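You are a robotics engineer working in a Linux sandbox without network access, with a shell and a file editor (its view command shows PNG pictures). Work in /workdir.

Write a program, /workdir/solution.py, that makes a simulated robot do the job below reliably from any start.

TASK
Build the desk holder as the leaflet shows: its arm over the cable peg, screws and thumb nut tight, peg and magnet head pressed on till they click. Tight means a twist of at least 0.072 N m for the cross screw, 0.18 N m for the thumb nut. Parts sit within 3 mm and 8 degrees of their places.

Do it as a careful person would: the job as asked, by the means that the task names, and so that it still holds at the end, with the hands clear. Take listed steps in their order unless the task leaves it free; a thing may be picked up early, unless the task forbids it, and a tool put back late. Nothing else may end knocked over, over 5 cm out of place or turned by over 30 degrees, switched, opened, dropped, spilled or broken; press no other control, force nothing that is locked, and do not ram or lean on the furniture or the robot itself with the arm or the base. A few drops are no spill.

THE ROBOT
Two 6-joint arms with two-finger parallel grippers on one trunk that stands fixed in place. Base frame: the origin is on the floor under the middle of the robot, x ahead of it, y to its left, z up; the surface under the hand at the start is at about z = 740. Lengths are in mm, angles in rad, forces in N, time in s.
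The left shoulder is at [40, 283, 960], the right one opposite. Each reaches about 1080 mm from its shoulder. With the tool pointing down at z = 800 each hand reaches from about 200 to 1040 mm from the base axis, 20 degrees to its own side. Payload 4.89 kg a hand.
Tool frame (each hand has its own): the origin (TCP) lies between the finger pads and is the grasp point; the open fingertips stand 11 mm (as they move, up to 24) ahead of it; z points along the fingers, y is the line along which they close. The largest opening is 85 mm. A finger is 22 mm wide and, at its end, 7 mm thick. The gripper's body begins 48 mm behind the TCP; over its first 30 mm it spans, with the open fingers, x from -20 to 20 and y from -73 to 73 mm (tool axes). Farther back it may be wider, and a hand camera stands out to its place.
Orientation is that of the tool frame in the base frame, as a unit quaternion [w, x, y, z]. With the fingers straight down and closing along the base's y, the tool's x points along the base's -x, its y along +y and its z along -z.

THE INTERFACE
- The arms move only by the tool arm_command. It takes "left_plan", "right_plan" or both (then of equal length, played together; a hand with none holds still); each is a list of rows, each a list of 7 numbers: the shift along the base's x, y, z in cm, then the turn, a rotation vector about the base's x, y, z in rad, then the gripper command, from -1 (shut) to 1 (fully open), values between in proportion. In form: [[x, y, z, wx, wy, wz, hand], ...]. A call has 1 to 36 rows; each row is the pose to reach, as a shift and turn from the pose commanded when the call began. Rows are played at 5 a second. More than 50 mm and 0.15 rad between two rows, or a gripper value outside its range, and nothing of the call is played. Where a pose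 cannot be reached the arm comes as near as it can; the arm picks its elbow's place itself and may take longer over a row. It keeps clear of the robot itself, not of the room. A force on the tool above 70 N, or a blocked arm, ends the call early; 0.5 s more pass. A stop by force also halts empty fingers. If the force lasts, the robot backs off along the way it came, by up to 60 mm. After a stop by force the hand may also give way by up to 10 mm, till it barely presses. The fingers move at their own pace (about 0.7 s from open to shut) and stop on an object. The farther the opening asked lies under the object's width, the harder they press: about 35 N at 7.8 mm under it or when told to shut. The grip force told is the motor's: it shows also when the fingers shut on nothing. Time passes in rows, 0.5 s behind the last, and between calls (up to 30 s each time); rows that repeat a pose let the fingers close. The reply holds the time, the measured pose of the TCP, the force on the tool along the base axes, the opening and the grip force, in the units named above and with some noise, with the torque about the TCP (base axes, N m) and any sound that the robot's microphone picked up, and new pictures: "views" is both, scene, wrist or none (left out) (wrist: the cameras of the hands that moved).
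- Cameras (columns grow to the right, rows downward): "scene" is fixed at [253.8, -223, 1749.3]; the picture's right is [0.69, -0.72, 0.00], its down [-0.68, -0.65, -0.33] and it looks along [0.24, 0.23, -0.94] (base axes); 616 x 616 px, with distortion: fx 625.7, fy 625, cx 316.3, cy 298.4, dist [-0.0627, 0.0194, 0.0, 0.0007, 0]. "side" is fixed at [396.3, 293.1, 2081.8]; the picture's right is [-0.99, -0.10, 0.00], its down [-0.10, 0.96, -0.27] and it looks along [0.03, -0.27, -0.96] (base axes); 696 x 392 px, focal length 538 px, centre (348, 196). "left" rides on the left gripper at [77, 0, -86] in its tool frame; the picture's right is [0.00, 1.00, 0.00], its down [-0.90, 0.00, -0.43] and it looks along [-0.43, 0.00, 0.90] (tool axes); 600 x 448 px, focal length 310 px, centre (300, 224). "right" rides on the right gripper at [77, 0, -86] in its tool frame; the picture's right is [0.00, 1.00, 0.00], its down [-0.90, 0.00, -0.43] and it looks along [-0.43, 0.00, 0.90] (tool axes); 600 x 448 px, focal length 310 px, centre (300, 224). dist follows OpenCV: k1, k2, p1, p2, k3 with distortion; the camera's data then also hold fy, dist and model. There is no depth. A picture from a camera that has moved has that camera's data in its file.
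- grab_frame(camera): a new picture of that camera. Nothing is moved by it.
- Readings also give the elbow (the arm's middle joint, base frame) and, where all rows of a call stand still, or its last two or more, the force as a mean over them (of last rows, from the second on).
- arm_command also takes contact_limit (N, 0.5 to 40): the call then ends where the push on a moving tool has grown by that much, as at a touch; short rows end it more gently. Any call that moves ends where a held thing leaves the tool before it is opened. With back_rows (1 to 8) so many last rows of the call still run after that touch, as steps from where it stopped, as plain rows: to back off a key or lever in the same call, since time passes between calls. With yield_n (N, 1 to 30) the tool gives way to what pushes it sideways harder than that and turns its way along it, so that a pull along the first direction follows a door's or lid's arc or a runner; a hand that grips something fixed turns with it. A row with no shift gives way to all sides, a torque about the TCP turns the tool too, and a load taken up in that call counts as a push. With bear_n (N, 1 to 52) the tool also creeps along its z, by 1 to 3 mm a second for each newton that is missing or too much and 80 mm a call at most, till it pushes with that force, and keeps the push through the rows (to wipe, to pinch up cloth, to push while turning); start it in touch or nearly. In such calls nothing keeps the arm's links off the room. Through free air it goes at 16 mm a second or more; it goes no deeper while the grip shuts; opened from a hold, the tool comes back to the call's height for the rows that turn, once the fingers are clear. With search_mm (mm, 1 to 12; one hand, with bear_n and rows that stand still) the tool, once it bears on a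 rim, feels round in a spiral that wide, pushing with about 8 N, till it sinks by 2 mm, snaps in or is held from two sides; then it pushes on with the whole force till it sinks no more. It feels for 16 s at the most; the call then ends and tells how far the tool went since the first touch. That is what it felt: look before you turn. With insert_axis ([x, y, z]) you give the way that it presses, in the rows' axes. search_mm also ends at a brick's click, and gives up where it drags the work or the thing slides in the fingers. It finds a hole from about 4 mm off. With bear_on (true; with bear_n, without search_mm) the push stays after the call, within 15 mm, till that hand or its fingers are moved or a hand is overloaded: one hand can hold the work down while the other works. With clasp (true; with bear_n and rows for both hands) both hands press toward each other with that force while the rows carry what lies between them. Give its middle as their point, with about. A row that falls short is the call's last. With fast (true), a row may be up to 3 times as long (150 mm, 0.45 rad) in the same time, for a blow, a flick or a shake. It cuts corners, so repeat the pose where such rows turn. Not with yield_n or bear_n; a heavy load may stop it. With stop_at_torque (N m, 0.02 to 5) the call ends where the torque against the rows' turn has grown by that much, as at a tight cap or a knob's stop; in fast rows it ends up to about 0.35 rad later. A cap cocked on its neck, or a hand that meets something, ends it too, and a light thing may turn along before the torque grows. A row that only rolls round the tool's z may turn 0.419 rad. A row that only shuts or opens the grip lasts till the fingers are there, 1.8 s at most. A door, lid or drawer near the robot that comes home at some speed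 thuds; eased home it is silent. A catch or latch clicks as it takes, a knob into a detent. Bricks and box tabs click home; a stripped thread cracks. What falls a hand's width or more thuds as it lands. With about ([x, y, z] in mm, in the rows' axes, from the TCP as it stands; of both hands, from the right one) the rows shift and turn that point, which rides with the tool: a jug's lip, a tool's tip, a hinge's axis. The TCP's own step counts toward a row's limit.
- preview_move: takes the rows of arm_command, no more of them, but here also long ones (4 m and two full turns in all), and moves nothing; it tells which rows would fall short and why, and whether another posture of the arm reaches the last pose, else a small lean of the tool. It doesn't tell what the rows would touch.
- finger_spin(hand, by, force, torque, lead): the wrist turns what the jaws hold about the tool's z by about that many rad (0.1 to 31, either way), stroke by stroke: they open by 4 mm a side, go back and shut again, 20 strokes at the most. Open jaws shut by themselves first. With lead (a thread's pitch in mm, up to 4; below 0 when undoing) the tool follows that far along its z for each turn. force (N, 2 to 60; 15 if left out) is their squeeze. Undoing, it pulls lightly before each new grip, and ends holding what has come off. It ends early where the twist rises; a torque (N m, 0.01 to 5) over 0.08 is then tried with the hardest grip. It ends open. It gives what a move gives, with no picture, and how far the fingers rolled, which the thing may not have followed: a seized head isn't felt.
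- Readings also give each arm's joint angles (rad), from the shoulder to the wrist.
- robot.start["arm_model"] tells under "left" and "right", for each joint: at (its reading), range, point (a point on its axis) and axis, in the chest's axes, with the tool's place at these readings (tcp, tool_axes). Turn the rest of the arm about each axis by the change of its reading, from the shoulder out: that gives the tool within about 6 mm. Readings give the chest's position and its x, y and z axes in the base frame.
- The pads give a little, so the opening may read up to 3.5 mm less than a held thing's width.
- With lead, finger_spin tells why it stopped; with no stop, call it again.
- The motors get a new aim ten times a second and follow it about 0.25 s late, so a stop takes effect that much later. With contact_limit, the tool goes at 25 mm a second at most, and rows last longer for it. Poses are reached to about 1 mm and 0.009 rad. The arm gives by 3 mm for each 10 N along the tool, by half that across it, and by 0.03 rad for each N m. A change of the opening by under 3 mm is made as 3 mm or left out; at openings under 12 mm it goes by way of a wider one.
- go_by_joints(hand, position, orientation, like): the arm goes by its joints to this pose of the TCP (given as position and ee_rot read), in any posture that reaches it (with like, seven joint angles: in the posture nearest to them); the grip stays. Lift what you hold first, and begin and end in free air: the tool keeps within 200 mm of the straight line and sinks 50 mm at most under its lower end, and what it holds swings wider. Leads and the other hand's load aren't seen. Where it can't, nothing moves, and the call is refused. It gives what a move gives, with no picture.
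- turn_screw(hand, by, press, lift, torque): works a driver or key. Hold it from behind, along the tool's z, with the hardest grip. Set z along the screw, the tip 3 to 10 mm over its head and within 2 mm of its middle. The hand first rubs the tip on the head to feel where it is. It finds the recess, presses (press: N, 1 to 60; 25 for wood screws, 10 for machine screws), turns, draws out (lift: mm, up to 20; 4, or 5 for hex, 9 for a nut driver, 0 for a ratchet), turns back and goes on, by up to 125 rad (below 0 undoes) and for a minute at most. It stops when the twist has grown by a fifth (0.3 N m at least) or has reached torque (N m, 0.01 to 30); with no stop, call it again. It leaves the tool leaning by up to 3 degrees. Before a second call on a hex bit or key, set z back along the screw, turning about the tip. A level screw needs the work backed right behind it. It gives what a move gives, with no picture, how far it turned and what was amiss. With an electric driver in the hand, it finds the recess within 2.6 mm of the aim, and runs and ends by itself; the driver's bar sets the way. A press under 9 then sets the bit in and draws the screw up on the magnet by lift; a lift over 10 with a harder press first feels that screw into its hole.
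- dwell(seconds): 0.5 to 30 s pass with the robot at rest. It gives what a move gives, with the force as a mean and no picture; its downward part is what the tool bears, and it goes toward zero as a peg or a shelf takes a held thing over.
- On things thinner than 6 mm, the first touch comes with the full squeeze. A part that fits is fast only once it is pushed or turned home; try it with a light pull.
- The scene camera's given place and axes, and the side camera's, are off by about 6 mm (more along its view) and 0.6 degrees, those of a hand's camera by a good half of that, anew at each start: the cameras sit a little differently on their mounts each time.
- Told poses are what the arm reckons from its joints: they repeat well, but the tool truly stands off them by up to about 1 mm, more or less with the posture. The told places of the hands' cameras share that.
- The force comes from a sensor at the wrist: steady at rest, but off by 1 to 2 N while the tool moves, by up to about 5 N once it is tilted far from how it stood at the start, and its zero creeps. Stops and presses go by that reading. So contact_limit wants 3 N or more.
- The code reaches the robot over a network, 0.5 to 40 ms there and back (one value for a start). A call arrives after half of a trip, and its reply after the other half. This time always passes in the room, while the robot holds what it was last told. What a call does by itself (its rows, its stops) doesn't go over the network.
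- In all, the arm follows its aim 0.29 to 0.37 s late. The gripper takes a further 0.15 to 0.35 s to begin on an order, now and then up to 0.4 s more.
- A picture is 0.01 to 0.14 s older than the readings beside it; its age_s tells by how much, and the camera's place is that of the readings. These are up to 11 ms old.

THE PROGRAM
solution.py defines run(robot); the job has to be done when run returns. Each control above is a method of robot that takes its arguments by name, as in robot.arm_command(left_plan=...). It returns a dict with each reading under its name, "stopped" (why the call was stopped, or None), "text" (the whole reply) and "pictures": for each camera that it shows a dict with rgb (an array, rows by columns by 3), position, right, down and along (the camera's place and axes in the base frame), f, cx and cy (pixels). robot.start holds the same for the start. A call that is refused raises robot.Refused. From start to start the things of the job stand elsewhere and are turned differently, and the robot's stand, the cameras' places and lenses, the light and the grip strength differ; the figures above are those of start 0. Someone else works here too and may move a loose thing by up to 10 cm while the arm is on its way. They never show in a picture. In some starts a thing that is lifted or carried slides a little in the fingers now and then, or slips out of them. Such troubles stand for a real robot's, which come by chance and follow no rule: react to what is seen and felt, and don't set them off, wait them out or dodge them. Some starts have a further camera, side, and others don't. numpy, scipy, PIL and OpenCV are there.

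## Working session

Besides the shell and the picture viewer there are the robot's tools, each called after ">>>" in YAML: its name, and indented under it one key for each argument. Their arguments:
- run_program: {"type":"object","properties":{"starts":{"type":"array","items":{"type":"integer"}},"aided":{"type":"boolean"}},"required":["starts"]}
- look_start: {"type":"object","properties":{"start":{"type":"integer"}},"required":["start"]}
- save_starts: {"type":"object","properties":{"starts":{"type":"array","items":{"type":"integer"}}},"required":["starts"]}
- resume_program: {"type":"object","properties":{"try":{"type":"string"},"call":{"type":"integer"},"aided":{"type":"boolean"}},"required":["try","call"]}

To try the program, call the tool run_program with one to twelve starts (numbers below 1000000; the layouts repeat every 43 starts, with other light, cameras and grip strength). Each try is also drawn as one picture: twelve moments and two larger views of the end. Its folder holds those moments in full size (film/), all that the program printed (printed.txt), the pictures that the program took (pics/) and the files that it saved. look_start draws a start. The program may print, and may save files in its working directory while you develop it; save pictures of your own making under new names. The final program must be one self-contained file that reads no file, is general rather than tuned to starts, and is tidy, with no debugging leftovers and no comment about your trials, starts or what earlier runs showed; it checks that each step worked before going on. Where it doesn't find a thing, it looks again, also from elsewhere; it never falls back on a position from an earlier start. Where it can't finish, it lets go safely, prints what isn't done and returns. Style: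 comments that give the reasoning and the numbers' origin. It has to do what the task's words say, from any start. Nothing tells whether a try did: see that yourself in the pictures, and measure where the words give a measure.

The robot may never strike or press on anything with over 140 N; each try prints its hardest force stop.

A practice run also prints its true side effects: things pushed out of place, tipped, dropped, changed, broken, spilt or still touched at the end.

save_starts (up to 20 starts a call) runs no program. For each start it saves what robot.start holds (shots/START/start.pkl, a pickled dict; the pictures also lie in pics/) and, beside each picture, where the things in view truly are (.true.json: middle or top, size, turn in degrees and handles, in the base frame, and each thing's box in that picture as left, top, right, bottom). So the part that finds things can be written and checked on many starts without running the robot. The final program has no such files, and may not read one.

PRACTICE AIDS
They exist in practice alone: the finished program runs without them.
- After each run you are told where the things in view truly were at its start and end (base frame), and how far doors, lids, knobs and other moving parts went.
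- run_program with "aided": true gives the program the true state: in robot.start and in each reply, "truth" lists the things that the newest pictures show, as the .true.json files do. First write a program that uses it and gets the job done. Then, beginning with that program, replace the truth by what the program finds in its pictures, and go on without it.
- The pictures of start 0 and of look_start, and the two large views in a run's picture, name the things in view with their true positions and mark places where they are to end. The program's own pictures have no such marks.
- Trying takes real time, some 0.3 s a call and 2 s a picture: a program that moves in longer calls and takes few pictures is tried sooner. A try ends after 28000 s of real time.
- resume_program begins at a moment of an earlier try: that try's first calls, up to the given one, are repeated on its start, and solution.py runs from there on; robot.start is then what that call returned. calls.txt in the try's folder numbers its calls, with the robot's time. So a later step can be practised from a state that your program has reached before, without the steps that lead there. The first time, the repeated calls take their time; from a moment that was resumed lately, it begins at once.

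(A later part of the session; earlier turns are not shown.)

```bash
cd /workdir && cat src/e_bench.py
```

```text
# ---------------------------------------------------------------- what is where, and how to get at it

@dataclass(eq=False)
class Part:
    name: str
    shape: Shape
    host: "Part"                # the part that it goes in or on
    seat: np.ndarray            # its pose there, in the host's frame
    entry: float                # how far above the seat it first meets the host
    lean: float                 # the most that the tool may lean while putting it there, in degrees
    loose: float = 0.0          # how far above the seat it stays till it is pressed or screwed down
    drop: float = 0.0           # how far above the seat it is let go, as the fingers have no more room
    home: np.ndarray = None     # its rest on the pallet, for the parts that have one
    socket: float = 0.0         # how deep it stands in that rest, for the parts that can't stand by themselves
    pose: np.ndarray = None     # where it was last seen or left; None if that isn't known
    leads: list = field(default_factory=list)   # poses worth a look when it is missing
    misses: list = field(default_factory=list)  # poses at which it could not be gripped
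    fitted: bool = False
    tight: bool = False

    @property
    def place(self):
        return self.host.pose @ self.seat

    @property
    def is_home(self):
        return self.is_over(self.home) and norm((self.pose - self.home)[:3, 3]) < 5

    def is_over(self, place):
        """Whether it is thought to be at this place or straight above it."""
        return place is not None and self.pose is not None and norm((self.pose - place)[:2, 3]) < 10


@dataclass
class Plan:
    hand: Hand
    pose: np.ndarray        # of the part, spun about its own axis if it is round
    hold: np.ndarray        # the tool in the part's frame
    grip: Grip
    opening: float
    goal: np.ndarray = None     # where the part goes
    final: bool = False         # to its seat, not just to a place where it can be gripped better


def lean_cost(degrees):
    return degrees / 3 + (degrees / 15) ** 2


class Bench:
    """Keeps track of the things, looks for them, and moves the hands among them."""

    def __init__(self, robot, base, parts):
        self.hands = [Hand(robot, name) for name in ("right", "left")]
        self.hand = self.hands[0]       # the one at work; the other one is parked
        self.base, self.parts = base, parts
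        self.leaflet = box((175, 400), (-330, 370), (TABLE_Z, 260))     # anywhere in there, till it is seen
        self.load = self.held = None    # the part in the hand, and its pose in the tool frame

    def things(self, without=None):
        """All that stands on the bench.  A missing part might be in its rest after all."""
        poses = {part: part.home if part.pose is None else part.pose for part in self.parts
                 if part not in (without, self.load)}
        return ROOM + [self.leaflet] + [solid for part, pose in poses.items() if pose is not None
                                        for solid in part.shape.at(pose)]

    def solids(self, without=None):
        return FLOORS + FIXTURES + self.things(without)

    def muted(self, views, part):
        """The views with the edges muted of all that is known apart from this part."""
        marks = [moved_samples(other.pose, other.shape.marks) for other in [self.base] + self.parts
                 if other is not part and other.pose is not None]
        solids = self.solids(part) + BASE.at(self.base.pose) + PRINT + RIM
        return [view.muted(solids, np.vstack(marks)) for view in views]

    # ------------------------------------------------------------ moving

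    @staticmethod
    def room(hand, tool, opening, solids):
        """How much more than their due gap the fingertips, and the rest of hand and wrist, keep from the solids."""
        points, gaps = gripper_skin(round(opening))
        spare = np.concatenate([distances(solids, piece, 24) for piece in np.array_split(apply(tool, points), 3)]) - gaps
        wrist = distances(solids, hand.posture(tool).links, 100).min() - 68
        return spare[gaps < 1].min(), min(spare[gaps > 1].min(), wrist)

    def open_above(self, hand, tool, opening, solids):
        """Whether the hand can come straight down to this pose."""
        return all(min(self.room(hand, raised(tool, height), opening, solids)) > 0
                   for height in (6, 14, 25, 40, 60, 85, 115, 150, 190))

    def travel(self, target):
        """Goes up, across and down, no higher than needed, so that a part that slips doesn't fall far."""
        hand, solids = self.hand, self.solids()
        if self.gap(target, solids) < -1:
            raise Retry("there is no room for the hand")
        for stops in self.routes(hand.tool, target):
            across = stops[:1] + [pose for a, b in zip(stops, stops[1:]) for pose in hand.way(a, b, 15, 0.2)]
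            gaps = np.array([self.gap(tool, solids) for tool in across])
            # Near its ends the way may be as narrow as the ends themselves are.
            due = 2 * np.arange(len(gaps)) - 2
            roomy = (gaps >= np.clip(np.minimum(gaps[0] + due, gaps[-1] + due[::-1]), -1, 12)).all()
            stops = [stop for stop in stops if min(norm(stop - end) for end in (hand.tool, target)) > 1] + [target]
            if roomy and hand.reaches(stops):
                break
        else:
            raise Retry("there is no way for the hand")
        hand.trim(turning=True)
        stop = hand.move(*stops, **(dict(step=25) if self.load else dict(step=55, fast=True)))
        if stop or norm((hand.tool - target)[:3, 3]) > 6:
            raise Retry(stop or "the hand fell short of its aim")

    def routes(self, start, target):
        """Ways from over the start to over the target, the lowest first."""
        lowest = min(start[2, 3], target[2, 3]) + min(norm((target - start)[:2, 3]), 25)
        # Till the column is fitted it may have been moved, so the empty hand stays over its height.
        if not self.load and any(part.shape is COLUMN and not part.fitted for part in self.parts):
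            lowest = max(lowest, 170)
        for by_middle, step in ((False, 15), (True, 60)):
            for height in np.arange(lowest, max(lowest, 435) + 1, step):
                first, last = (raised(pose, max(height - pose[2, 3], 0)) for pose in (start, target))
                yield [first, *self.detour(first, last), last] if by_middle else [first, last]

    @staticmethod
    def detour(start, target):
        """Where the robot's own body bars the straight way, the hand goes by the pallet's middle and turns there."""
        return [from_attitude((60, 0, max(pose[2, 3], 300)), attitude(pose)) for pose in (start, target)]

    def gap(self, tool, solids):
        gap = min(self.room(self.hand, tool, self.hand.opening, solids))
        if self.load:
            gap = min(gap, distances(solids, apply(tool @ self.held, self.load.shape.skin)).min() - 2)
        return gap

    def park(self):
        if norm((self.hand.tool - self.hand.parking)[:3, 3]) > 10:
            self.travel(self.hand.parking)

    def try_hand(self, hand, tool, rise=0):
        """Puts this hand to work if it can come down to this pose from so far above."""
        if hand is not self.hand:
            self.park()
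        stops = [raised(tool, rise), tool]
        if not (hand.reaches(stops) or hand.reaches(self.detour(hand.tool, stops[0]) + stops)):
            return False
        self.hand = hand
        if not hand.camera.sightings:
            self.calibrate()
        return True

    def effort(self, hand, tool):
        """The cost of choosing this hand and pose: strain, a change of hands, a long turn."""
        posture = hand.posture(tool)
        return posture.strain + (abs(posture.spin - hand.posture(hand.tool).spin) if hand is self.hand else 8)

    # ------------------------------------------------------------ looking

    def get_ready(self):
        """Finds the pallet from high up, then all that lies on it."""
        first, second = self.hands
        for hand in (second, first):
            # 400 is over all that stands on the bench and keeps the wrist under the shelf.
            hand.move(raised(hand.tool, 400 - hand.tool[2, 3]), *([hand.parking] if hand is second else []))
        for x, y in ((480, 0), (400, 100), (400, -150), (560, 100), (560, -150)):
            first.move(shift(x, y, 400) @ turn(Y, 10) @ DOWN)
            view = first.look()
            if first.camera.find_pallet(view):
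                break
        else:
            raise GiveUp("the pallet was not found")
        first.camera.learn(view)
        for part in self.parts:
            part.pose = part.home
        self.calibrate()
        second.camera.pallet = second.camera.first_guess = first.camera.first_guess
        self.survey()

    def look(self):
        view = self.hand.look()
        self.hand.camera.learn(view)
        return view

    @staticmethod
    def viewpoint(point, distance, slant, bearing):
        """The tool's pose for a picture of the point, which then shows 10 degrees above its middle.

        The camera looks along the bearing, slanting by so many degrees from the vertical.
        """
        camera = shift(point) @ turn(Z, bearing) @ turn(Y, -slant) @ shift(0, 0, distance)
        return camera @ turn(Y, 25.5 - 10) @ DOWN @ shift(-77, 0, 86)

    def calibrate(self):
        """Shows the labels to the hand's camera from the front and from both sides."""
        side = self.hand.side
        for point, slant, bearing in (((-30, 60 * side, 0), 22, 80 * side), ((-40, 0, 0), -5, 0),
                                      ((0, 0, 0), 28, 0), ((-30, -60 * side, 0), 22, -80 * side)):
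            tool = self.viewpoint(point, 380, slant, bearing)
            if self.hand.reaches([tool]):
                self.travel(tool)
                self.look()
        if len(self.hand.camera.sightings) < 8:
            raise GiveUp("the labels on the pallet were not found")

    def go_to_one_of(self, choices, opening, spare):
        """Takes a hand to the cheapest of these (cost, pose) that it has reach and this much spare room for."""
        solids = self.solids()
        ranked = [(cost + self.effort(hand, tool), hand, tool) for hand in self.hands for cost, tool in choices]
        for cost, hand, tool in sorted(ranked, key=lambda choice: choice[0]):
            if (cost < np.inf and all(min(self.room(hand, tool, jaw, solids)) > spare for jaw in (opening, hand.opening))
                    and self.open_above(hand, tool, opening, solids) and self.try_hand(hand, tool)):
                hand.jaw = opening
                self.travel(tool)
                if abs(hand.opening - opening) > 2:
                    hand.set_jaw(opening)
                return tool
        raise Retry("there is no room for the hand")

    def view_of(self, point, distance, slant, bearings=None):
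        """Takes a picture of the point, as nearly as room and reach allow from there and from one of the bearings."""
        choices = []
        for bearing, farther, steeper in itertools.product(range(-180, 180, 30), (0, 50, 110, 200), (0, 18)):
            aside = min(abs(wrap(np.radians(bearing - wanted))) for wanted in bearings) if bearings else 0
            choices.append((12 * aside + farther / 8 + steeper / 3,
                            self.viewpoint(point, distance + farther, slant - steeper, bearing)))
        self.go_to_one_of(choices, WIDE, 15)
        return self.look()

    def views_of(self, point, distances_=(190, 170)):
        """Close pictures of the point from different sides."""
        views, bearings = [], None
        for distance in distances_:
            views.append(self.view_of(point, distance, 36, bearings))
            used = [np.arctan2(*(point - view.eye)[1::-1]) for view in views]
            bearings = [b for b in range(-180, 180, 30) if np.abs(wrap(np.radians(b) - used)).min() > 1.5]
        return views

    def survey(self, bearing=0):
        """Looks over the whole bench for the leaflet and the parts that are missing."""
        side = self.hand.side
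        views = [self.view_of((x, y * side, 0), 430, slant, [bearing])
                 for x, y, slant in ((-90, 190, -5), (120, 170, 18), (120, -170, 18), (-90, -190, -5))]
        for view in views:
            view.place()
        self.leaflet = find_leaflet(views) or self.leaflet
        for part in sorted(self.parts, key=lambda part: -norm(part.shape.size)):
            if part.pose is None:
                fits = self.candidates(part, views)
                part.leads = [found.pose for found in fits]
                if fits and fits[0].share > 0.35:
                    part.pose = part.leads.pop(0)

    def candidates(self, part, views):
        """Up to three fits at the likeliest places in these views, best first.  A clear find ends the search."""
        views, solids, fits = self.muted(views, part), self.solids(part), []
        for spot in likely_spots(part.shape, views, self.things(part)):
            seeing = sorted((view for view in views if view.shows(spot[None])[0]), key=lambda v: norm(v.eye - spot))
            if seeing and (found := fit_about(part.shape, spot, seeing, solids)):
                fits.append(found)
                if found.share > 0.55 and found.merit > 60:
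                    break
        fits.sort(key=lambda found: -found.merit / np.sqrt(found.length + 30))
        middles = [apply(found.pose, part.shape.middle) for found in fits]
        return [found for k, found in enumerate(fits)
                if found.share > 0.27 and all(norm(middles[k] - other) > 8 for other in middles[:k])][:3]

    def leads(self, part):
        """The poses at which the part may be, the likeliest first.  As they run out, it looks for more."""
        yield part.pose
        yield from part.leads
        yield part.home
        for bearing in (0, 60, -60):
            part.pose = None
            self.survey(bearing)
            yield from [part.pose] + part.leads + [part.place]
            for point in grid([40 - 2 * bearing], (0, 200, -200), [0]):
                yield from (found.pose for found in self.candidates(part, self.views_of(point, (250, 250))))

    def locate(self, part):
        """Finds the part's pose from close by and returns the fit."""
        for count, part.pose in enumerate(pose for pose in self.leads(part) if pose is not None):
            views = self.views_of(apply(part.pose, part.shape.middle), np.add((240, 160), part.shape.size[2] / 2))
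            self.check_others(part, views)
            if found := self.inspect(part, views):
                part.pose, part.leads = found.pose, []
                return found
            if count == 0:      # it has most likely rolled or been put somewhere near
                part.leads[:0] = [found.pose for found in self.candidates(part, views)]
        part.pose = None
        raise GiveUp(f"the {part.name} was not found")

    def inspect(self, part, views):
        """The part's fit at about the place where it is thought to be, or None if it isn't there."""
        shape, solids = part.shape, self.solids(part)
        if part.is_over(part.home):
            rock = 0.03 if shape is DRIVER else 0       # the driver leans in its bore, on its tip
            play = 0.2 if shape in (DRIVER, SCREW) else 3
            found = fit(shape, part.home, views, solids, (play, play, 0, rock, rock, 0.05), frame=part.home)
            if found.share > 0.4:
                return found
        views = self.muted(views, part)
        fits = [fit_about(shape, apply(part.pose, shape.showy), views, solids, [part.pose])]
        if part.is_over(part.place):
            # It may have come to rest anywhere on the way down to its seat.
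            fits += [fit(shape, raised(part.place, up) @ turn(Z, spin), views, solids, (2, 2, 3, 0.1, 0.1, 0.2))
                     for up in np.arange(0, part.entry + 3, 5) for spin in range(0, shape.symmetry or 1, 12)]
        if not (found := max(filter(None, fits), key=Fit.rank, default=None)):
            return None
        # A screw mirrors its surroundings and shows less of its outline.  Each vain try at a place adds doubt.
        doubts = sum(norm((found.pose - pose)[:3, 3]) < 12 for pose in part.misses)
        return found if found.share > (0.33 if shape is SCREW else 0.38) + 0.04 * doubts else None

    def check_others(self, part, views):
        """Makes sure that the loose parts about this one are still where they were."""
        for other in self.parts:
            if other is not part and other.home is None and other.pose is not None and not other.fitted:
                found = fit(other.shape, other.pose, views, self.solids(other), (2, 2, 2, 0.1, 0.1, 0.1))
                if found.length > 150 and found.share < 0.25 and norm((other.pose - part.pose)[:2, 3]) < 220:
                    other.pose = None
                    self.survey()

    # ------------------------------------------------------------ planning a grip

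    def picks(self, part):
        """All ways to grip the part with the tool pointing more or less down, each with its cost."""
        shape = part.shape
        for grip in shape.grips:
            for spin, lean in itertools.product(range(0, 360, 180 if grip.flat else 15), LEANS):
                # The pads reach less far past the grip point when the tool leans, as their corners dip.
                past = grip.past if abs(lean) < 20 else min(grip.past, 6)
                hold = shift(grip.point) @ turn(Y, lean) @ DOWN @ shift(0, 0, past - finger_reach(grip.width))
                pose = part.pose
                if shape.symmetry:
                    hold = shift(grip.point) @ turn(Z, spin) @ shift(np.negative(grip.point)) @ hold
                else:
                    pose = pose @ turn(Z, spin)
                tool = pose @ hold
                slant = degrees_between(tool[:3, 2], -Z)
                if slant > 68 or abs(tool[2, 1]) > 0.55:
                    continue
                # A weight beside the line between the pads makes the part swivel in them.
                lever = abs(np.cross(apply(pose, shape.balance) - apply(pose, grip.point), Z) @ tool[:3, 1])
                cost = grip.cost + lean_cost(slant) + 30 * abs(tool[2, 1]) + lever * (not grip.flat)
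                for hand in self.hands:
                    effort = self.effort(hand, tool)
                    # Where room is short, the fingers open less, or take the part nearer to one of their sides.
                    for slack, aside in itertools.product((14, 7), (0, -5, 5, -8.5, 8.5)):
                        yield (cost + effort + 5 * (slack < 14) + aside ** 2 / 5,
                               Plan(hand, pose, hold @ shift(aside, 0, 0), grip, grip.width + slack))

    def free_places(self, part, count=3):
        """Places on the mat with room for the part and the hand, those near the part first."""
        places = grid(range(-120, 121, 20), range(-270, 271, 20), [5])
        free = distances(FIXTURES + self.things(part), places, 200) - min(norm(part.shape.size[:2]) / 2, 35)
        tall = distances(self.things(part), places + 110 * Z, 130)
        near = apply(self.hand.tool @ self.held if self.load else part.pose, part.shape.middle)
        merit = 4 * np.minimum(free, 30) + tall - norm(places - near, axis=1) / 6 - np.abs(places[:, 0]) / 8
        chosen = []
        while len(chosen) < count:
            chosen.append(places[merit.argmax()] * (1, 1, 0))
            merit[norm(places - chosen[-1], axis=1) < 90] = -np.inf
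        return chosen

    def stopovers(self, part):
        """Where the part may be set down for a better grip, as goals: (cost, pose, final).

        It is best stood upright, else turned half of the way there, else just moved to where there is more room.
        """
        shape, tilt = part.shape, degrees_between(part.pose[:3, 2], Z)
        goals = [(30, part.home @ spin, False) for spin in shape.spins if part.socket]
        rests = [(60, np.eye(4))] * (not part.socket) + [(200, rest) for rest in tilts(90, -90) if tilt > 110]
        rests.append((400, shift(-part.pose[:3, 3]) @ part.pose))
        for (rank, place), (cost, rest) in itertools.product(enumerate(self.free_places(part)), rests):
            rest = shift(*-apply(rest, shape.middle)[:2], -apply(rest, shape.skin)[:, 2].min()) @ rest
            goals += [(cost + 4 * rank, shift(place) @ turn(Z, spin) @ rest, False) for spin in range(0, 360, 30)]
        return goals

    def plan(self, part):
        """Plans to take the part to its seat, or first to set it down better.  None if there is no way to grip it."""
        others = self.solids(part)
        seats = [(0, raised(part.place, part.drop) @ spin, True) for spin in part.shape.spins]
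        barred = []     # hands, each with a pose that it can't get to; poses much like it aren't tried again
        for plan in self.ranked_plans(part, seats + self.stopovers(part), others):
            ends = [(pose @ plan.hold, pose) for pose in (plan.pose, plan.goal)]
            if any(hand is plan.hand and norm((tool - other) * (1, 1, 1, 0.01)) < 0.1
                   for tool, _ in ends for hand, other in barred):
                continue
            for tool, pose in ends:
                if not (self.open_above(plan.hand, tool, plan.opening, others + part.shape.at(pose))
                        and self.try_hand(plan.hand, tool, rise=130)):
                    barred.append((plan.hand, tool))
                    break
            else:
                return plan
            if len(barred) > 60:
                break
        return None

    def ranked_plans(self, part, goals, others):
        """The pairs of a grip and a goal that have room at both ends, the cheapest first.

        The check for room is slow, so a pair is only checked once the rest of its cost has its turn.
        """
        picks = [(cost, plan) for cost, plan in self.picks(part) if cost < np.inf]
        if not picks:
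            return
        pick_costs, holds, poses = map(np.array, zip(*((cost, plan.hold, plan.pose) for cost, plan in picks)))
        goal_costs, places, finals = map(np.array, zip(*goals))
        slants = degrees_between(holds[:, :3, 2], -places[:, 2, :3].T)
        turns = degrees_between(poses[:, :3, 1], places[:, :3, 1].T)
        costs = pick_costs[:, None] + goal_costs + lean_cost(slants) + turns / 100
        pairs = np.argwhere(slants < np.where(finals, part.lean + 1, 68))
        pairs = pairs[costs[tuple(pairs.T)].argsort()].tolist()
        at_pick, at_goal, ready = {}, {}, []
        for pair in pairs + [None]:
            while ready and (pair is None or ready[0][0] <= costs[pair[0], pair[1]]):
                _, pick, goal = heapq.heappop(ready)
                yield replace(picks[pick][1], goal=places[goal], final=finals[goal])
            if pair is None:
                return
            pick, goal = pair
            plan = picks[pick][1]
            key = plan.hand, plan.opening, plan.hold.tobytes(), goal
            if pick not in at_pick and at_goal.get(key) != np.inf:
                at_pick[pick] = self.tightness(plan, plan.pose, others)
                if at_pick[pick] < np.inf and min(self.room(plan.hand, plan.pose @ plan.hold, plan.opening,
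                                                            part.shape.at(plan.pose))) < 0:
                    at_pick[pick] = np.inf
            if key not in at_goal and at_pick[pick] < np.inf:
                strain = plan.hand.posture(places[goal] @ plan.hold).strain
                at_goal[key] = strain + (strain < np.inf and self.tightness(plan, places[goal], others))
            if (cost := costs[pick, goal] + at_pick.get(pick, 0) + at_goal.get(key, 0)) < np.inf:
                heapq.heappush(ready, (cost, pick, goal))

    def tightness(self, plan, pose, others):
        """The cost of little room around the grip on a part with this pose; inf where there is none."""
        tool = pose @ plan.hold
        tips, rest = self.room(plan.hand, tool, plan.opening, others)
        if min(tips, rest) < 0 or min(self.room(plan.hand, tool, plan.grip.width + 2, others)) < 0:
            return np.inf
        return 3 * max(1 - tips, 0) + 2 * max(6 - rest, 0)
```

```bash
cd /workdir && cat src/f_job.py
```

```text
# ---------------------------------------------------------------- the job

# The task asks for 0.072 and 0.18 N m.  These are well above that and above the sensor's noise of 0.015 N m.
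SCREW_TORQUE, NUT_TORQUE = 0.15, 0.3
PULL = 1.5              # N: more than any part weighs, less than it takes to tip the base
SCREW_TRAVEL = 4.0      # from sitting on its thread to tight
# A part counts as placed within this; the task allows 3 mm and 8 degrees, the rest is for the error of measuring.
NEAR, UPRIGHT = 2.2, 6.0


class Job(Bench):
    """The leaflet's steps."""

    def __init__(self, robot):
        base = Part("base", BASE, None, BASE_IN_NEST, entry=0, lean=0, pose=BASE_IN_NEST)
        self.peg = Part("cable peg", PEG, base, shift(-28, 0, 2), entry=7, lean=60, loose=7)
        self.column = column = Part("column", COLUMN, base, shift(25, 0, 9), entry=3, lean=20)
        self.screws = [Part("screw", SCREW, column, shift(0, y, -1), entry=6, lean=60, drop=2.5,
                            home=shift(-20, tube, 12), socket=10) for y, tube in ((29, 120), (-29, 170))]
        self.driver = Part("screwdriver", DRIVER, self.screws[0], shift(0, 0, 14), entry=0, lean=0,
                           home=shift(19.5, 255, 0), socket=70)
        self.cover = Part("foot cover", COVER, column, turn(Z, 90), entry=126, lean=35)
        self.arm = Part("arm", ARM, column, shift(0, 0, 105), entry=21, lean=25, home=shift(100.5, -130, 8))
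        self.washer = Part("washer", WASHER, column, shift(0, 0, 115), entry=11, lean=25, drop=1.5,
                           home=shift(-40, -130, 8))
        self.nut = Part("thumb nut", NUT, column, shift(0, 0, 119), entry=7, lean=0, loose=6)
        self.head = Part("magnet head", HEAD, self.arm, shift(-53, 0, 17), entry=9, lean=20, loose=6)
        super().__init__(robot, base, [self.peg, column, *self.screws, self.driver, self.cover, self.arm, self.washer,
                                       self.nut, self.head])
        self.grasp = None       # the plan by which the load is held
        self.unloaded = None    # what the hand felt when it last touched nothing

    def steps(self):
        return [("finding the parts", self.get_ready),
                ("pressing in the cable peg", lambda: self.press_on(self.peg)),
                ("setting the column in its pocket", lambda: self.set_on(self.column)),
                ("setting the first screw in", lambda: self.set_on(self.column, self.screws[0])),
                ("setting the second screw in", lambda: self.set_on(self.screws[1])),
                ("tightening the screws", self.tighten_screws),
                ("sliding the foot cover on", lambda: self.set_on(self.cover)),
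                ("setting the arm on", lambda: self.set_on(self.arm)),
                ("setting the washer on", lambda: self.set_on(self.washer)),
                ("screwing the thumb nut tight", self.screw_nut_on),
                ("pressing on the magnet head", lambda: self.press_on(self.head))]

    def attempt(self, name, step):
        for _ in range(10):
            try:
                self.let_go()
                return step()
            except (Retry, self.hand.robot.Refused) as reason:
                print(f"Starting over with {name}: {reason}")
        raise GiveUp("it failed each time")

    def withdraw(self):
        """Leaves what is held and takes the hand away.  If there is no way to a better place, it lets go here."""
        try:
            self.attempt("taking the hand away", self.park)
        except GiveUp:
            hand = self.hand
            if self.load:
                hand.move(raised(hand.tool, TABLE_Z - hand.tool[2, 3]), step=3, contact_limit=4)
                self.release()
            hand.move(raised(hand.tool, 60), step=5, contact_limit=8)

    # ------------------------------------------------------------ taking and leaving parts

    def fetch(self, part):
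        """Takes the part in a grip that suits its seat, setting it down in between if need be."""
        for _ in range(4):
            found = self.locate(part)
            if not (plan := self.plan(part)):
                part.misses.append(part.pose)
                self.nudge(part)
                raise Retry(f"there is no room to grip the {part.name}")
            self.pick(part, plan, found.share)
            if self.grasp.final:
                return
            self.set_down()
        raise Retry(f"the {part.name} would not stand upright")

    def nudge(self, part):
        """Pushes the part toward open space with the shut fingertips; so high up that it tips over if on edge."""
        skin, others, pushes = apply(part.pose, part.shape.skin), self.solids(part), []
        low, top = np.percentile(skin[:, 2], (0, 100))
        point = np.r_[apply(part.pose, part.shape.middle)[:2], max(top - 6, low + 1.5)]
        for bearing, spin, lean in itertools.product(range(0, 360, 20), range(0, 360, 90), (0, -20, 20)):
            way, tool = turn(Z, bearing)[:3, 0], turn(Z, bearing + spin) @ turn(Y, lean) @ DOWN
            fingers = apply(tool, gripper_skin(0)[0])
            front = (fingers[fingers[:, 2] < fingers[:, 2].min() + 8] @ way).max()
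            back = ((skin - point) @ way)[np.abs((skin - point) @ np.cross(Z, way)) < 15].min()
            start = shift(point - fingers[:, 2].min() * Z + way * (back - front - 3)) @ tool
            end = shift(28 * way) @ start
            if (all(distances(others, skin + run * way + 2 * Z).min() > 0 for run in (5, 15, 25))
                    and all(min(self.room(self.hand, pose, 0, others)) > 0 for pose in (start, end))):
                ahead = (point + 40 * way)[None]
                space = distances(FIXTURES + self.things(part), ahead, 60)[0] - distances([PALLET], ahead, 100)[0]
                pushes.append((abs(lean) / 4 - space + 200 * (way @ part.pose[:3, 2]), raised(start, 25), end))
        over = self.go_to_one_of([push[:2] for push in pushes], 0, 3)
        self.hand.move(raised(over, -25), next(end for _, pose, end in pushes if pose is over), step=3, contact_limit=6)
        self.hand.move(raised(self.hand.tool, 25))

    def pick(self, part, plan, share):
        """Checks from just above that the part is still there, then grips and lifts it."""
        hand, shape = plan.hand, part.shape
        tool = plan.pose @ plan.hold
        hover = apply(plan.pose, shape.skin)[:, 2].max() - apply(tool, gripper_skin(round(plan.opening))[0])[:, 2].min()
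        hand.jaw = plan.opening
        self.travel(raised(tool, max(hover, 6) + 14))
        play = 0.15 if part.socket and part.is_home else 1.5
        found = fit(shape, plan.pose, [self.look()], self.solids(part), (play, play, 0, 0, 0, 0.02 * bool(shape.symmetry)))
        if found.share < 0.5 * share:
            raise Retry(f"the {part.name} is no longer where it was")
        part.pose, tool, self.unloaded = found.pose, found.pose @ plan.hold, hand.feel()
        if stop := hand.move(raised(tool, 10), contact_limit=6) or hand.home_in(tool, 10, 20 * Z, contact_limit=6):
            raise Retry(stop)
        hand.set_jaw(0)
        if not -3.5 < hand.opening - plan.grip.width < 2.5 + 2 * shape.slop:
            hand.set_jaw(plan.opening)
            part.misses.append(part.pose)
            raise Retry(f"the fingers missed the {part.name}")
        # The pads centre the part between them; along them it keeps whatever the hand was off by.
        self.held = shift((inv(hand.tool) @ tool)[:3, 3] * (1, 0, 1)) @ inv(plan.hold)
        self.load, self.grasp, part.fitted = part, plan, False
        self.draw_out()

    def draw_out(self):
        """Lifts the held part gently off the bench, or clear of the socket or seat that it is in."""
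        hand, part = self.hand, self.load
        start, pose = hand.tool, hand.tool @ self.held
        if norm((pose - part.place)[:3, 3]) < min(part.entry + 2, 12):
            if part is self.nut:
                self.spin(-1)
                hand.set_jaw(0)
            # The base stands loose in its nest, so a part that has caught in its seat would carry it off.
            hand.move(raised(hand.tool, 4), step=2)
            if (hand.feel() - self.unloaded)[0] < -PULL:
                hand.move(start, step=2)
                self.release()
                raise Retry(f"the {part.name} has already caught in its seat")
        rise = 20
        for place, depth in ((part.home, part.socket), (part.place, part.entry)):
            if place is not None and norm((pose - place)[:2, 3]) < 10:
                rise = max(rise, place[2, 3] + depth + 12 - pose[2, 3])
        if stop := hand.move(raised(hand.tool, rise), step=4, contact_limit=8):
            raise Retry(stop)

    def check_hold(self, view):
        """Measures how the part sits in the fingers: its weight may have made it slide, swivel or lag in a turn."""
        shape, grip = self.load.shape, self.grasp.grip
        guess = view.tool @ self.held
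        pads = shift(apply(guess, grip.point))      # y along the jaws, z as nearly up as their faces allow
        across = unit(np.cross(view.tool[:3, 1], Z))
        pads[:3, :3] = np.c_[across, view.tool[:3, 1], np.cross(across, view.tool[:3, 1])]
        may_spin = bool(shape.symmetry and not grip.flat)
        lopsided = abs(apply(inv(pads) @ guess, shape.balance)[0]) > 4
        play = 0.05 if shape in (SCREW, DRIVER) else 0.3        # their outlines tell less than the grip itself did
        found = fit(shape, guess, [view], (), (play, 0.15, play, 0.003, play / 60, 0.02 * may_spin), 3, pads)
        # Each further kind of change must explain the picture clearly better.  A screw is seen end on and held
        # by so little that it falls before a slide would show.
        kinds = ([0], 0.14), (range(-24, 25, 8), 0.08 if lopsided else 0.2)
        for swivels, margin in () if shape is SCREW else kinds:
            spread = (0.5, 0.15, 1.5, 0.003, 0.05 if len(swivels) > 1 else 0.005, 0.04 * may_spin)
            changes = itertools.product((0, 3, 6, 9, 13), swivels, (-7, 0, 7) if may_spin else [0])
            other = max((fit(shape, pads @ shift(0, 0, -slide) @ turn(Y, swivel) @ inv(pads) @ guess @ turn(Z, spin),
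                             [view], (), spread, 5, pads) for slide, swivel, spin in changes), key=Fit.rank)
            if other.share > found.share + margin:
                found = other
        self.held = inv(view.tool) @ found.pose
        return found

    def check_load(self):
        if self.hand.opening < self.grasp.grip.width - 5:
            raise Retry(f"the {self.load.name} slipped")

    def hover(self, pose):
        """Brings the held part to this pose near its goal and looks at both.  Returns the view."""
        for _ in range(3):
            self.travel(pose @ inv(self.held))
            self.check_load()
            before, view = self.held, self.look()
            self.check_hold(view)
            if norm((self.held - before)[:3, 3]) < 2.5:
                break
            tips, rest = self.room(self.hand, self.grasp.goal @ inv(self.held), self.grasp.opening, self.solids())
            # The column's pocket is too shallow to be told from its rim, once the grip is known less exactly.
            if rest < -1 or self.grasp.final and (tips < -1 or self.load is self.column):
                raise Retry(f"the {self.load.name} has shifted in the fingers")
        self.unloaded = self.hand.feel()
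        return view

    def bring_over(self, height, aside=(0, 0)):
        """Brings the held part exactly this far over its goal, which follows the part that it goes on."""
        grasp, host = self.grasp, self.load.host
        view = self.hover(raised(grasp.goal, height + 12))
        if grasp.final:
            on_host = inv(host.pose) @ grasp.goal
            self.track(host, [view])
            grasp.goal = host.pose @ on_host
        self.hand.home_in(shift(*aside, height) @ grasp.goal @ inv(self.held), 12, self.held[:3, 3], contact_limit=4)

    def height(self):
        """How far the held part is above its goal."""
        return (self.hand.tool @ self.held - self.grasp.goal)[2, 3]

    def lower(self, past):
        """Lowers the held part till it touches, at most this far past its goal.  Returns its height."""
        hand, depth = self.hand, self.height() + past
        if hand.move(raised(inv(hand.camera.pallet) @ hand.aim, -depth), step=1.2 if depth < 30 else 2.5, contact_limit=4):
            self.check_load()
            hand.press(4, rows=5)
        return self.height()

    def insert(self, entry, loose=0.0):
        """Lowers the held part in or onto its goal, feeling around wherever it lands on a rim."""
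        past = 0 if self.grasp.final and self.load.drop else 1.5
        due = loose + min(0.4 * entry, 1.7)     # heights are felt to about 1.2 mm
        for tries in range(3):
            if tries:
                self.draw_out()
            self.bring_over(entry + 2)
            before, height, caught = np.inf, self.lower(past), True
            while caught and due < height < before - 1:
                self.hand.press(9, rows=3, search_mm=4)
                caught = "it sank" in self.hand.reply["text"]
                self.check_load()
                before, height = height, self.lower(past)
                caught = caught or height < before - 2
            # A part that is caught from all sides but seems high may have slid down unseen; a look will tell.
            if caught and height <= (loose + min(0.6 * entry, 6) if tries else due):
                return
        raise Retry(f"the {self.load.name} would not go in")

    def tap_in(self):
        """Sets the column in its pocket, trying again a little aside.  Dragged over the rim, it would swivel."""
        for aside in [(0, 0), (-0.6, 0), (0.6, 0), (0, -0.6), (0, 0.6)]:     # the pocket has 0.8 mm of play each way
            self.bring_over(self.column.entry + 2, aside)
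            if self.lower(past=1.5) < self.column.entry / 2:
                return
            self.draw_out()
        raise Retry("the column would not go in")

    def release(self):
        """Opens the fingers and lifts them clear of the part."""
        hand, part = self.hand, self.load
        part.pose, self.load = hand.tool @ self.held, None
        hand.set_jaw(self.grasp.opening)
        tips = apply(hand.tool, gripper_skin(round(hand.opening))[0])
        hand.move(raised(hand.tool, apply(part.pose, part.shape.skin)[:, 2].max() - tips[:, 2].min() + 12), step=8)

    def set_down(self):
        """Leaves the held part at its goal: in its socket, or on the mat."""
        if self.load.socket and self.grasp.goal[2, 2] > 0.99:
            self.insert(self.load.socket)
        else:
            self.bring_over(6)
            self.lower(past=8)
        self.release()

    def let_go(self):
        """After a failure: sets down what is still held, as it is turned, or notes that it is lost."""
        hand, part = self.hand, self.load
        if part is None:
            return
        hand.stay(4)
        taken_from, part.pose = part.pose, hand.tool @ self.held
        if hand.opening < 2:
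            below = raised(part.pose, -apply(part.pose, part.shape.skin)[:, 2].min())
            part.pose, self.load = next(filter(part.is_over, (taken_from, part.place)), below), None
            return
        pose = shift(-apply(part.pose, part.shape.middle)) @ part.pose
        places, pose = [shift(place) for place in self.free_places(part, 6)], raised(pose, -apply(pose, part.shape.skin)[:, 2].min())
        if part.socket and degrees_between(pose[:3, 2], Z) < 30:
            places, pose = [part.home], swing(pose[:3, 2], Z) @ shift(-pose[:3, 3]) @ pose
        solids = self.solids()

        def cost(tool):
            room = min(self.room(hand, tool, self.grasp.opening, solids)[1], 8)
            return self.effort(hand, tool) - 5 * room + norm((tool - hand.tool)[:2, 3]) / 100

        tools = sorted((place @ turn(Z, spin) @ pose @ inv(self.held) for place in places for spin in range(0, 360, 30)), key=cost)
        tool = next((tool for tool in tools if hand.reaches([raised(tool, 130), tool])), tools[0])
        self.grasp.goal, self.grasp.final = tool @ self.held, False
        self.draw_out()
        self.set_down()

    # ------------------------------------------------------------ fitting parts

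    def track(self, host, views):
        """Measures where the base is in its nest and where the host is on it, as the arm reckons them here."""
        load = self.load.shape.at(views[0].tool @ self.held) if self.load else []
        found = fit(BASE, self.base.pose, views, self.things() + load, (0.7, 0.7, 0, 0, 0, 0.01))
        if found.share > 0.3:
            motion = found.pose @ inv(self.base.pose)
            for part in [self.base] + [part for part in self.parts if part.fitted]:
                part.pose = motion @ part.pose
        if host.shape in (COLUMN, ARM):
            play = (0.2, 0.2, 0, 0, 0, 0.03 if host.shape is ARM else 0.003)
            found = fit(host.shape, host.pose, views, self.things(host) + load, play, frame=host.pose)
            if found.share > 0.3:
                host.pose = found.pose

    def measure(self, part):
        """How far the part stands above its seat, by two pictures; inf unless it is upright and straight over it."""
        if not part.is_over(part.place):
            return np.inf
        shape = part.shape
        views = self.views_of(apply(part.pose, shape.middle))
        self.track(part.host, views)
        seat, solids = part.place, self.solids(part)

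        def best(offsets, spread):
            return max((fit(shape, shift(offset) @ seat, views, solids, spread) for offset in offsets), key=Fit.rank)

        on_axis = best(grid([0], [0], (-4, 0, 3, 6)), (0.2, 0.2, 1, 0.005, 0.005, 0.05))
        anywhere = best(grid((-3, 0, 3), (-3, 0, 3), (-3, 1, 5)), (2, 2, 3, 0.03, 0.03, 0.05))
        found = anywhere if anywhere.share > on_axis.share + 0.06 else on_axis
        off = apply(inv(seat) @ found.pose, shape.middle) - shape.middle
        askew = np.degrees(norm(rotation_vector(inv(seat) @ found.pose)[:3 if shape.symmetry else 2]))
        part.fitted = found.share > 0.35 and norm(off[:2]) < NEAR and askew < UPRIGHT
        if not part.fitted:
            return np.inf
        part.pose = fit(shape, raised(seat, off[2] * (abs(off[2]) > NEAR)), views, solids, (0.5, 0.5, 0, 0, 0, 0.03),
                        frame=seat).pose
        return off[2]

    def put_on(self, part):
        self.fetch(part)
        if part is self.column:
            self.tap_in()
        else:
            self.insert(part.entry - part.drop, part.loose)

    def set_on(self, *parts):
        """Sets each of these parts on its seat, unless it is seen to be there."""
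        for part in parts:
            if self.measure(part) > NEAR:
                self.put_on(part)
                self.release()
                if self.measure(part) > NEAR:
                    raise Retry(f"the {part.name} is not on its seat")

    def press_on(self, part):
        """Sets the part on and presses it till it clicks: in the grip, or else with the shut fingertips."""
        if (height := self.measure(part)) == np.inf:
            self.put_on(part)
            # A leaning hand only starts it in its seat: under more force it would swivel in the pads.
            straight = degrees_between(self.hand.tool[:3, 2], -Z) < 15
            part.tight = self.click(22 if straight else 10, search_mm=4) or straight and self.click(36)
            self.release()
            height = self.measure(part)
        if part.fitted and (height > NEAR or not part.tight):
            top = apply(part.pose, (0, 0, part.shape.size[2] + finger_reach(0)))
            over = self.go_to_one_of([(0, shift(top + 20 * Z) @ spin @ DOWN) for spin in part.shape.spins], 0, 12)
            self.hand.move(raised(over, -24), step=3, contact_limit=4)
            part.tight = self.click(25) or self.click(52) or part.tight
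            self.hand.move(over)
            height = self.measure(part)
        if height > NEAR:
            raise Retry(f"the {part.name} did not go home")

    def click(self, force, **options):
        """Presses with this force; tells whether something clicked."""
        self.hand.press(force, rows=8, **options)
        clicked = "snap" in str(self.hand.reply.get("heard"))
        self.hand.press(force, rows=4)
        return clicked or "snap" in str(self.hand.reply.get("heard"))

    def tighten_screws(self):
        driver = self.driver
        for screw in self.screws:
            if not screw.tight:
                self.tighten(screw)
        if self.load is None and not driver.is_home:
            self.fetch(driver)
        if self.load:
            self.grasp.goal, self.grasp.final = driver.home, False
            self.set_down()
        self.locate(driver)
        if not driver.is_home:
            raise Retry("the screwdriver is not in its holder")
        for screw in self.screws:
            screw.tight = self.measure(screw) < NEAR - SCREW_TRAVEL
        if not all(screw.tight for screw in self.screws):
            raise Retry("a screw is not down on the flange")

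    def tighten(self, screw):
        self.driver.host = screw
        if self.load is None:
            self.fetch(self.driver)
        hand, stop = self.hand, True
        for _ in range(10):
            if stop:
                self.aim_driver()
            else:
                hand.move(raised(hand.tool, 3))
            self.unloaded = hand.feel()
            stop = hand.skill("turn_screw", by=60, press=10, lift=4, torque=SCREW_TORQUE)
            self.check_load()
            screw.tight = "twist" in str(stop)
            if stop:
                self.free_bit()
            if screw.tight:
                return
        raise Retry("the screw would not get tight")

    def aim_driver(self):
        """Finds the driver's tip against a plain part of the base, then brings it 5 mm over the screw."""
        goal = self.grasp.goal
        goal[:3, 3] = self.driver.place[:3, 3]
        slant = apply(goal @ inv(self.held), self.hand.camera.told_mount[:3, 3]) - goal[:3, 3]
        backdrop = apply(self.base.pose, (-5, 20 * np.sign(goal[1, 3]), 9))
        view = self.hover(shift(backdrop + slant * 32 / slant[2] - goal[:3, 3]) @ goal)
        tip, pads = self.held[:3, 3], apply(self.held, self.grasp.grip.point)
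        offset = find_tip(view, apply(view.tool, tip)) or 0
        self.held = shift(pads) @ swing(unit(tip - pads), unit(tip + offset * X - pads)) @ shift(-pads) @ self.held
        if abs(self.held[0, 3]) > 4.5:
            raise Retry("the screwdriver has swivelled in the fingers")
        self.bring_over(5)

    def free_bit(self):
        """Draws the bit out by feel.  Under the last twist it is wedged and would lift the base from its nest."""
        hand, lifted = self.hand, 0
        for _ in range(30):
            push, twist = hand.feel() - self.unloaded
            tip = (hand.tool @ self.held)[:3, 3]
            rise = -2 if push < -PULL else 0 if abs(twist) > 0.035 else 2
            back = np.clip(-twist / 3, -0.04, 0.04)
            hand.move(turned_about(tip, (0, 0, rise, 0, 0, back)) @ inv(hand.camera.pallet) @ hand.aim)
            lifted += rise
            if lifted >= 10:
                return self.draw_out()
        raise GiveUp("the screwdriver is stuck in the screw")

    def screw_nut_on(self):
        self.put_on(self.nut)
        stop = self.spin(1)
        self.release()
        if self.measure(self.nut) > NEAR or "torque asked for" not in str(stop):
            raise Retry("the thumb nut is not tight on the washer")

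    def spin(self, sense):
        """Spins the held nut on (1) or off (-1) its thread, an M6 of 1 mm pitch.  Returns why that ended."""
        for _ in range(5):
            if stop := self.hand.skill("finger_spin", by=20 * sense, force=15, lead=sense,
                                       torque=NUT_TORQUE if sense > 0 else 2 * NUT_TORQUE):
                return stop
        return None


def run(robot):
    job = Job(robot)
    steps = job.steps()
    try:
        while steps:
            job.attempt(*steps[0])
            steps.pop(0)
        print("The desk holder is built.")
    except GiveUp as reason:
        print(f"Stopped at {steps[0][0]}: {reason}.  Not done: {', '.join(name for name, _ in steps)}.")
    job.withdraw()
```

```bash
cd /workdir && cat lg; cat runs/028_start11/printed.txt | head -30; ./lg 028 11 "=====.*tighten" 45 200
```

```text
#!/bin/bash
# lg RUN START FROM [N] [WIDTH] [EXCLUDE]
sed -n "/$3/,\$p" /workdir/runs/$1_start$2/log.txt | grep -v -E "home_in|PRINT|feel|survey|bear_n': 4|'touch'${6:+|$6}" | sed "s/arm_comma //; s/'contact_limit'/cl/; s/'insert_axis': \[0, 0, -1\]/ax/; s/ -> None//; s/stopped in row [0-9]* (\w* hand): //; s/-> plan //; s/ hand would fall short//; s/it sank and bears again, or is held from two sides/sank/" | cut -c1-${5:-170} | awk '{k=substr($0,7,40)} k!=p{print} {p=k}' | head -${4:-40}
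Stopped at tightening the screws: it failed each time.  Not done: tightening the screws, sliding the
  334 ===== tightening the screws #288 cpu 50
  341 inspect [screwdriver] -> mid(18.3 254.8 102.0 t0.6 y0.0) s0.79 v48 true(18 258 102 t87)
  341 plan [screwdriver] left pick[18 255 176 lean 0 -1 spin 0] put[65 29 198 lean 0 0 spin 0] open44 grip(0, 0, 172)/20 final=1 v48
  360 pick [screwdriver] v49 (19.5 255.0 0.0 t0.6 y0.1) w19.5
  364    #311 {} p [512.4, 98.1, 1023.0] F [-4.4, 9.1, 2.0] T 0.07 w 20.1 ['stops so far: 1, the hardest at 100 N', 'the force on the tool passed its limit at 100 N (the readings are from after the st
  365    #312 {} p [512.1, 97.8, 1023.1] F [-3.2, 3.9, 1.0] T 0.07 w 20.1 ['stops so far: 1, the hardest at 100 N']
  368    #315 {} p [512.3, 97.5, 1023.3] F [-2.1, 2.3, 0.5] T 0.05 w 20.1 ['stops so far: 1, the hardest at 100 N']
  370    #317 {cl: 8} p [513.1, 97.7, 1043.4] F [-1.0, 0.0, -0.2] T 0.01 w 20.1 ['stops so far: 1, the hardest at 100 N']
  374    #319 {} p [505.3, 324.4, 1012.1] F [-0.8, -0.6, 0.2] T 0.01 w 20.1 ['stops so far: 1, the hardest at 100 N']
  374 !! set_down Retry the screwdriver slipped v49 
  375    #320 {} p [505.3, 324.4, 1012.1] F [-0.7, -0.3, -0.3] T 0.01 w 20.1 ['stops so far: 1, the hardest at 100 N']
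  378    #322 {cl: 8} p [506.1, 323.8, 1032.2] F [-0.3, -0.5, -0.5] T 0.01 w 20.1 ['stops so far: 1, the hardest at 100 N']
  379    #324 {} p [504.9, 324.7, 1011.5] F [-0.9, -0.3, 0.0] T 0.0 w 20.1 ['stops so far: 1, the hardest at 100 N']
  379 !! set_down Retry the screwdriver slipped v49 
  380    #325 {} p [504.9, 324.7, 1011.6] F [-0.5, -0.2, -0.4] T 0.01 w 20.1 ['stops so far: 1, the hardest at 100 N']
  382    #327 {cl: 8} p [505.5, 324.4, 1032.0] F [-0.5, -0.7, -0.9] T -0.01 w 20.1 ['stops so far: 1, the hardest at 100 N']
  384    #329 {} p [504.7, 324.8, 1011.2] F [-1.1, -0.7, 0.3] T 0.03 w 20.1 ['stops so far: 1, the hardest at 100 N']
  384 !! set_down Retry the screwdriver slipped v49 
  386    #330 {} p [504.7, 324.8, 1011.3] F [-0.8, -0.4, 0.2] T 0.03 w 20.1 ['stops so far: 1, the hardest at 100 N']
  388    #332 {cl: 8} p [504.5, 325.0, 1031.5] F [-0.8, -0.2, -0.4] T 0.01 w 20.1 ['stops so far: 1, the hardest at 100 N']
  389    #334 {} p [504.6, 324.8, 1011.9] F [-1.0, -0.2, -0.3] T 0.01 w 20.1 ['stops so far: 1, the hardest at 100 N']
  389 !! set_down Retry the screwdriver slipped v49 
  390    #335 {} p [504.7, 324.8, 1011.7] F [-0.4, -0.4, -0.4] T 0.01 w 20.1 ['stops so far: 1, the hardest at 100 N']
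  392    #337 {cl: 8} p [504.6, 324.7, 1031.3] F [-0.3, -0.2, -0.5] T 0.0 w 20.1 ['stops so far: 1, the hardest at 100 N']
  393    #339 {} p [504.7, 324.7, 1012.2] F [-0.8, -0.7, -0.2] T 0.02 w 20.1 ['stops so far: 1, the hardest at 100 N']
  393 !! set_down Retry the screwdriver slipped v49 
  395    #340 {} p [504.8, 324.8, 1012.2] F [-0.9, -0.6, -0.5] T 0.01 w 20.1 ['stops so far: 1, the hardest at 100 N']
  397    #342 {cl: 8} p [504.6, 324.6, 1032.4] F [-0.8, -0.3, -0.6] T 0.01 w 20.1 ['stops so far: 1, the hardest at 100 N']
  398    #344 {} p [504.9, 324.6, 1011.7] F [-0.6, -0.4, -0.4] T 0.02 w 20.1 ['stops so far: 1, the hardest at 100 N']
  398 !! set_down Retry the screwdriver slipped v49 
  400    #345 {} p [504.9, 324.7, 1011.8] F [-0.5, -0.3, -0.3] T 0.02 w 20.1 ['stops so far: 1, the hardest at 100 N']
  402    #347 {cl: 8} p [505.3, 325.5, 1031.9] F [-0.7, -0.1, -0.4] T 0.02 w 20.1 ['stops so far: 1, the hardest at 100 N']
  403    #349 {} p [504.6, 324.3, 1011.6] F [-0.4, -0.5, -0.5] T 0.03 w 20.1 ['stops so far: 1, the hardest at 100 N']
  403 !! set_down Retry the screwdriver slipped v49 
  405    #350 {} p [504.6, 324.3, 1011.6] F [-0.4, -0.4, -0.3] T 0.02 w 20.1 ['stops so far: 1, the hardest at 100 N']
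  407    #352 {cl: 8} p [504.5, 324.4, 1032.0] F [-0.9, -0.4, -1.1] T 0.01 w 20.1 ['stops so far: 1, the hardest at 100 N']
  408    #354 {} p [504.5, 324.5, 1012.0] F [-0.4, -0.6, -0.3] T 0.04 w 19.5 ['stops so far: 1, the hardest at 100 N']
  408 !! set_down Retry the screwdriver slipped v49 
  408 ===== taking the hand away #354 cpu 51
  409    #355 {} p [504.6, 324.5, 1012.0] F [-0.7, -0.3, -0.1] T 0.04 w 19.5 ['stops so far: 1, the hardest at 100 N']
  412    #357 {cl: 8} p [504.5, 324.5, 1031.5] F [-0.4, -0.4, -0.5] T 0.01 w 19.5 ['stops so far: 1, the hardest at 100 N']
  413    #359 {} p [504.7, 324.2, 1011.7] F [-0.8, 0.0, 0.0] T 0.02 w 19.5 ['stops so far: 1, the hardest at 100 N']
  413 !! set_down Retry the screwdriver slipped v49 
  414    #360 {} p [504.8, 324.3, 1011.8] F [-0.9, 0.0, 0.1] T 0.02 w 19.5 ['stops so far: 1, the hardest at 100 N']
  416    #362 {cl: 8} p [504.7, 324.0, 1031.7] F [-0.2, -0.1, -0.9] T 0.02 w 19.5 ['stops so far: 1, the hardest at 100 N']
```

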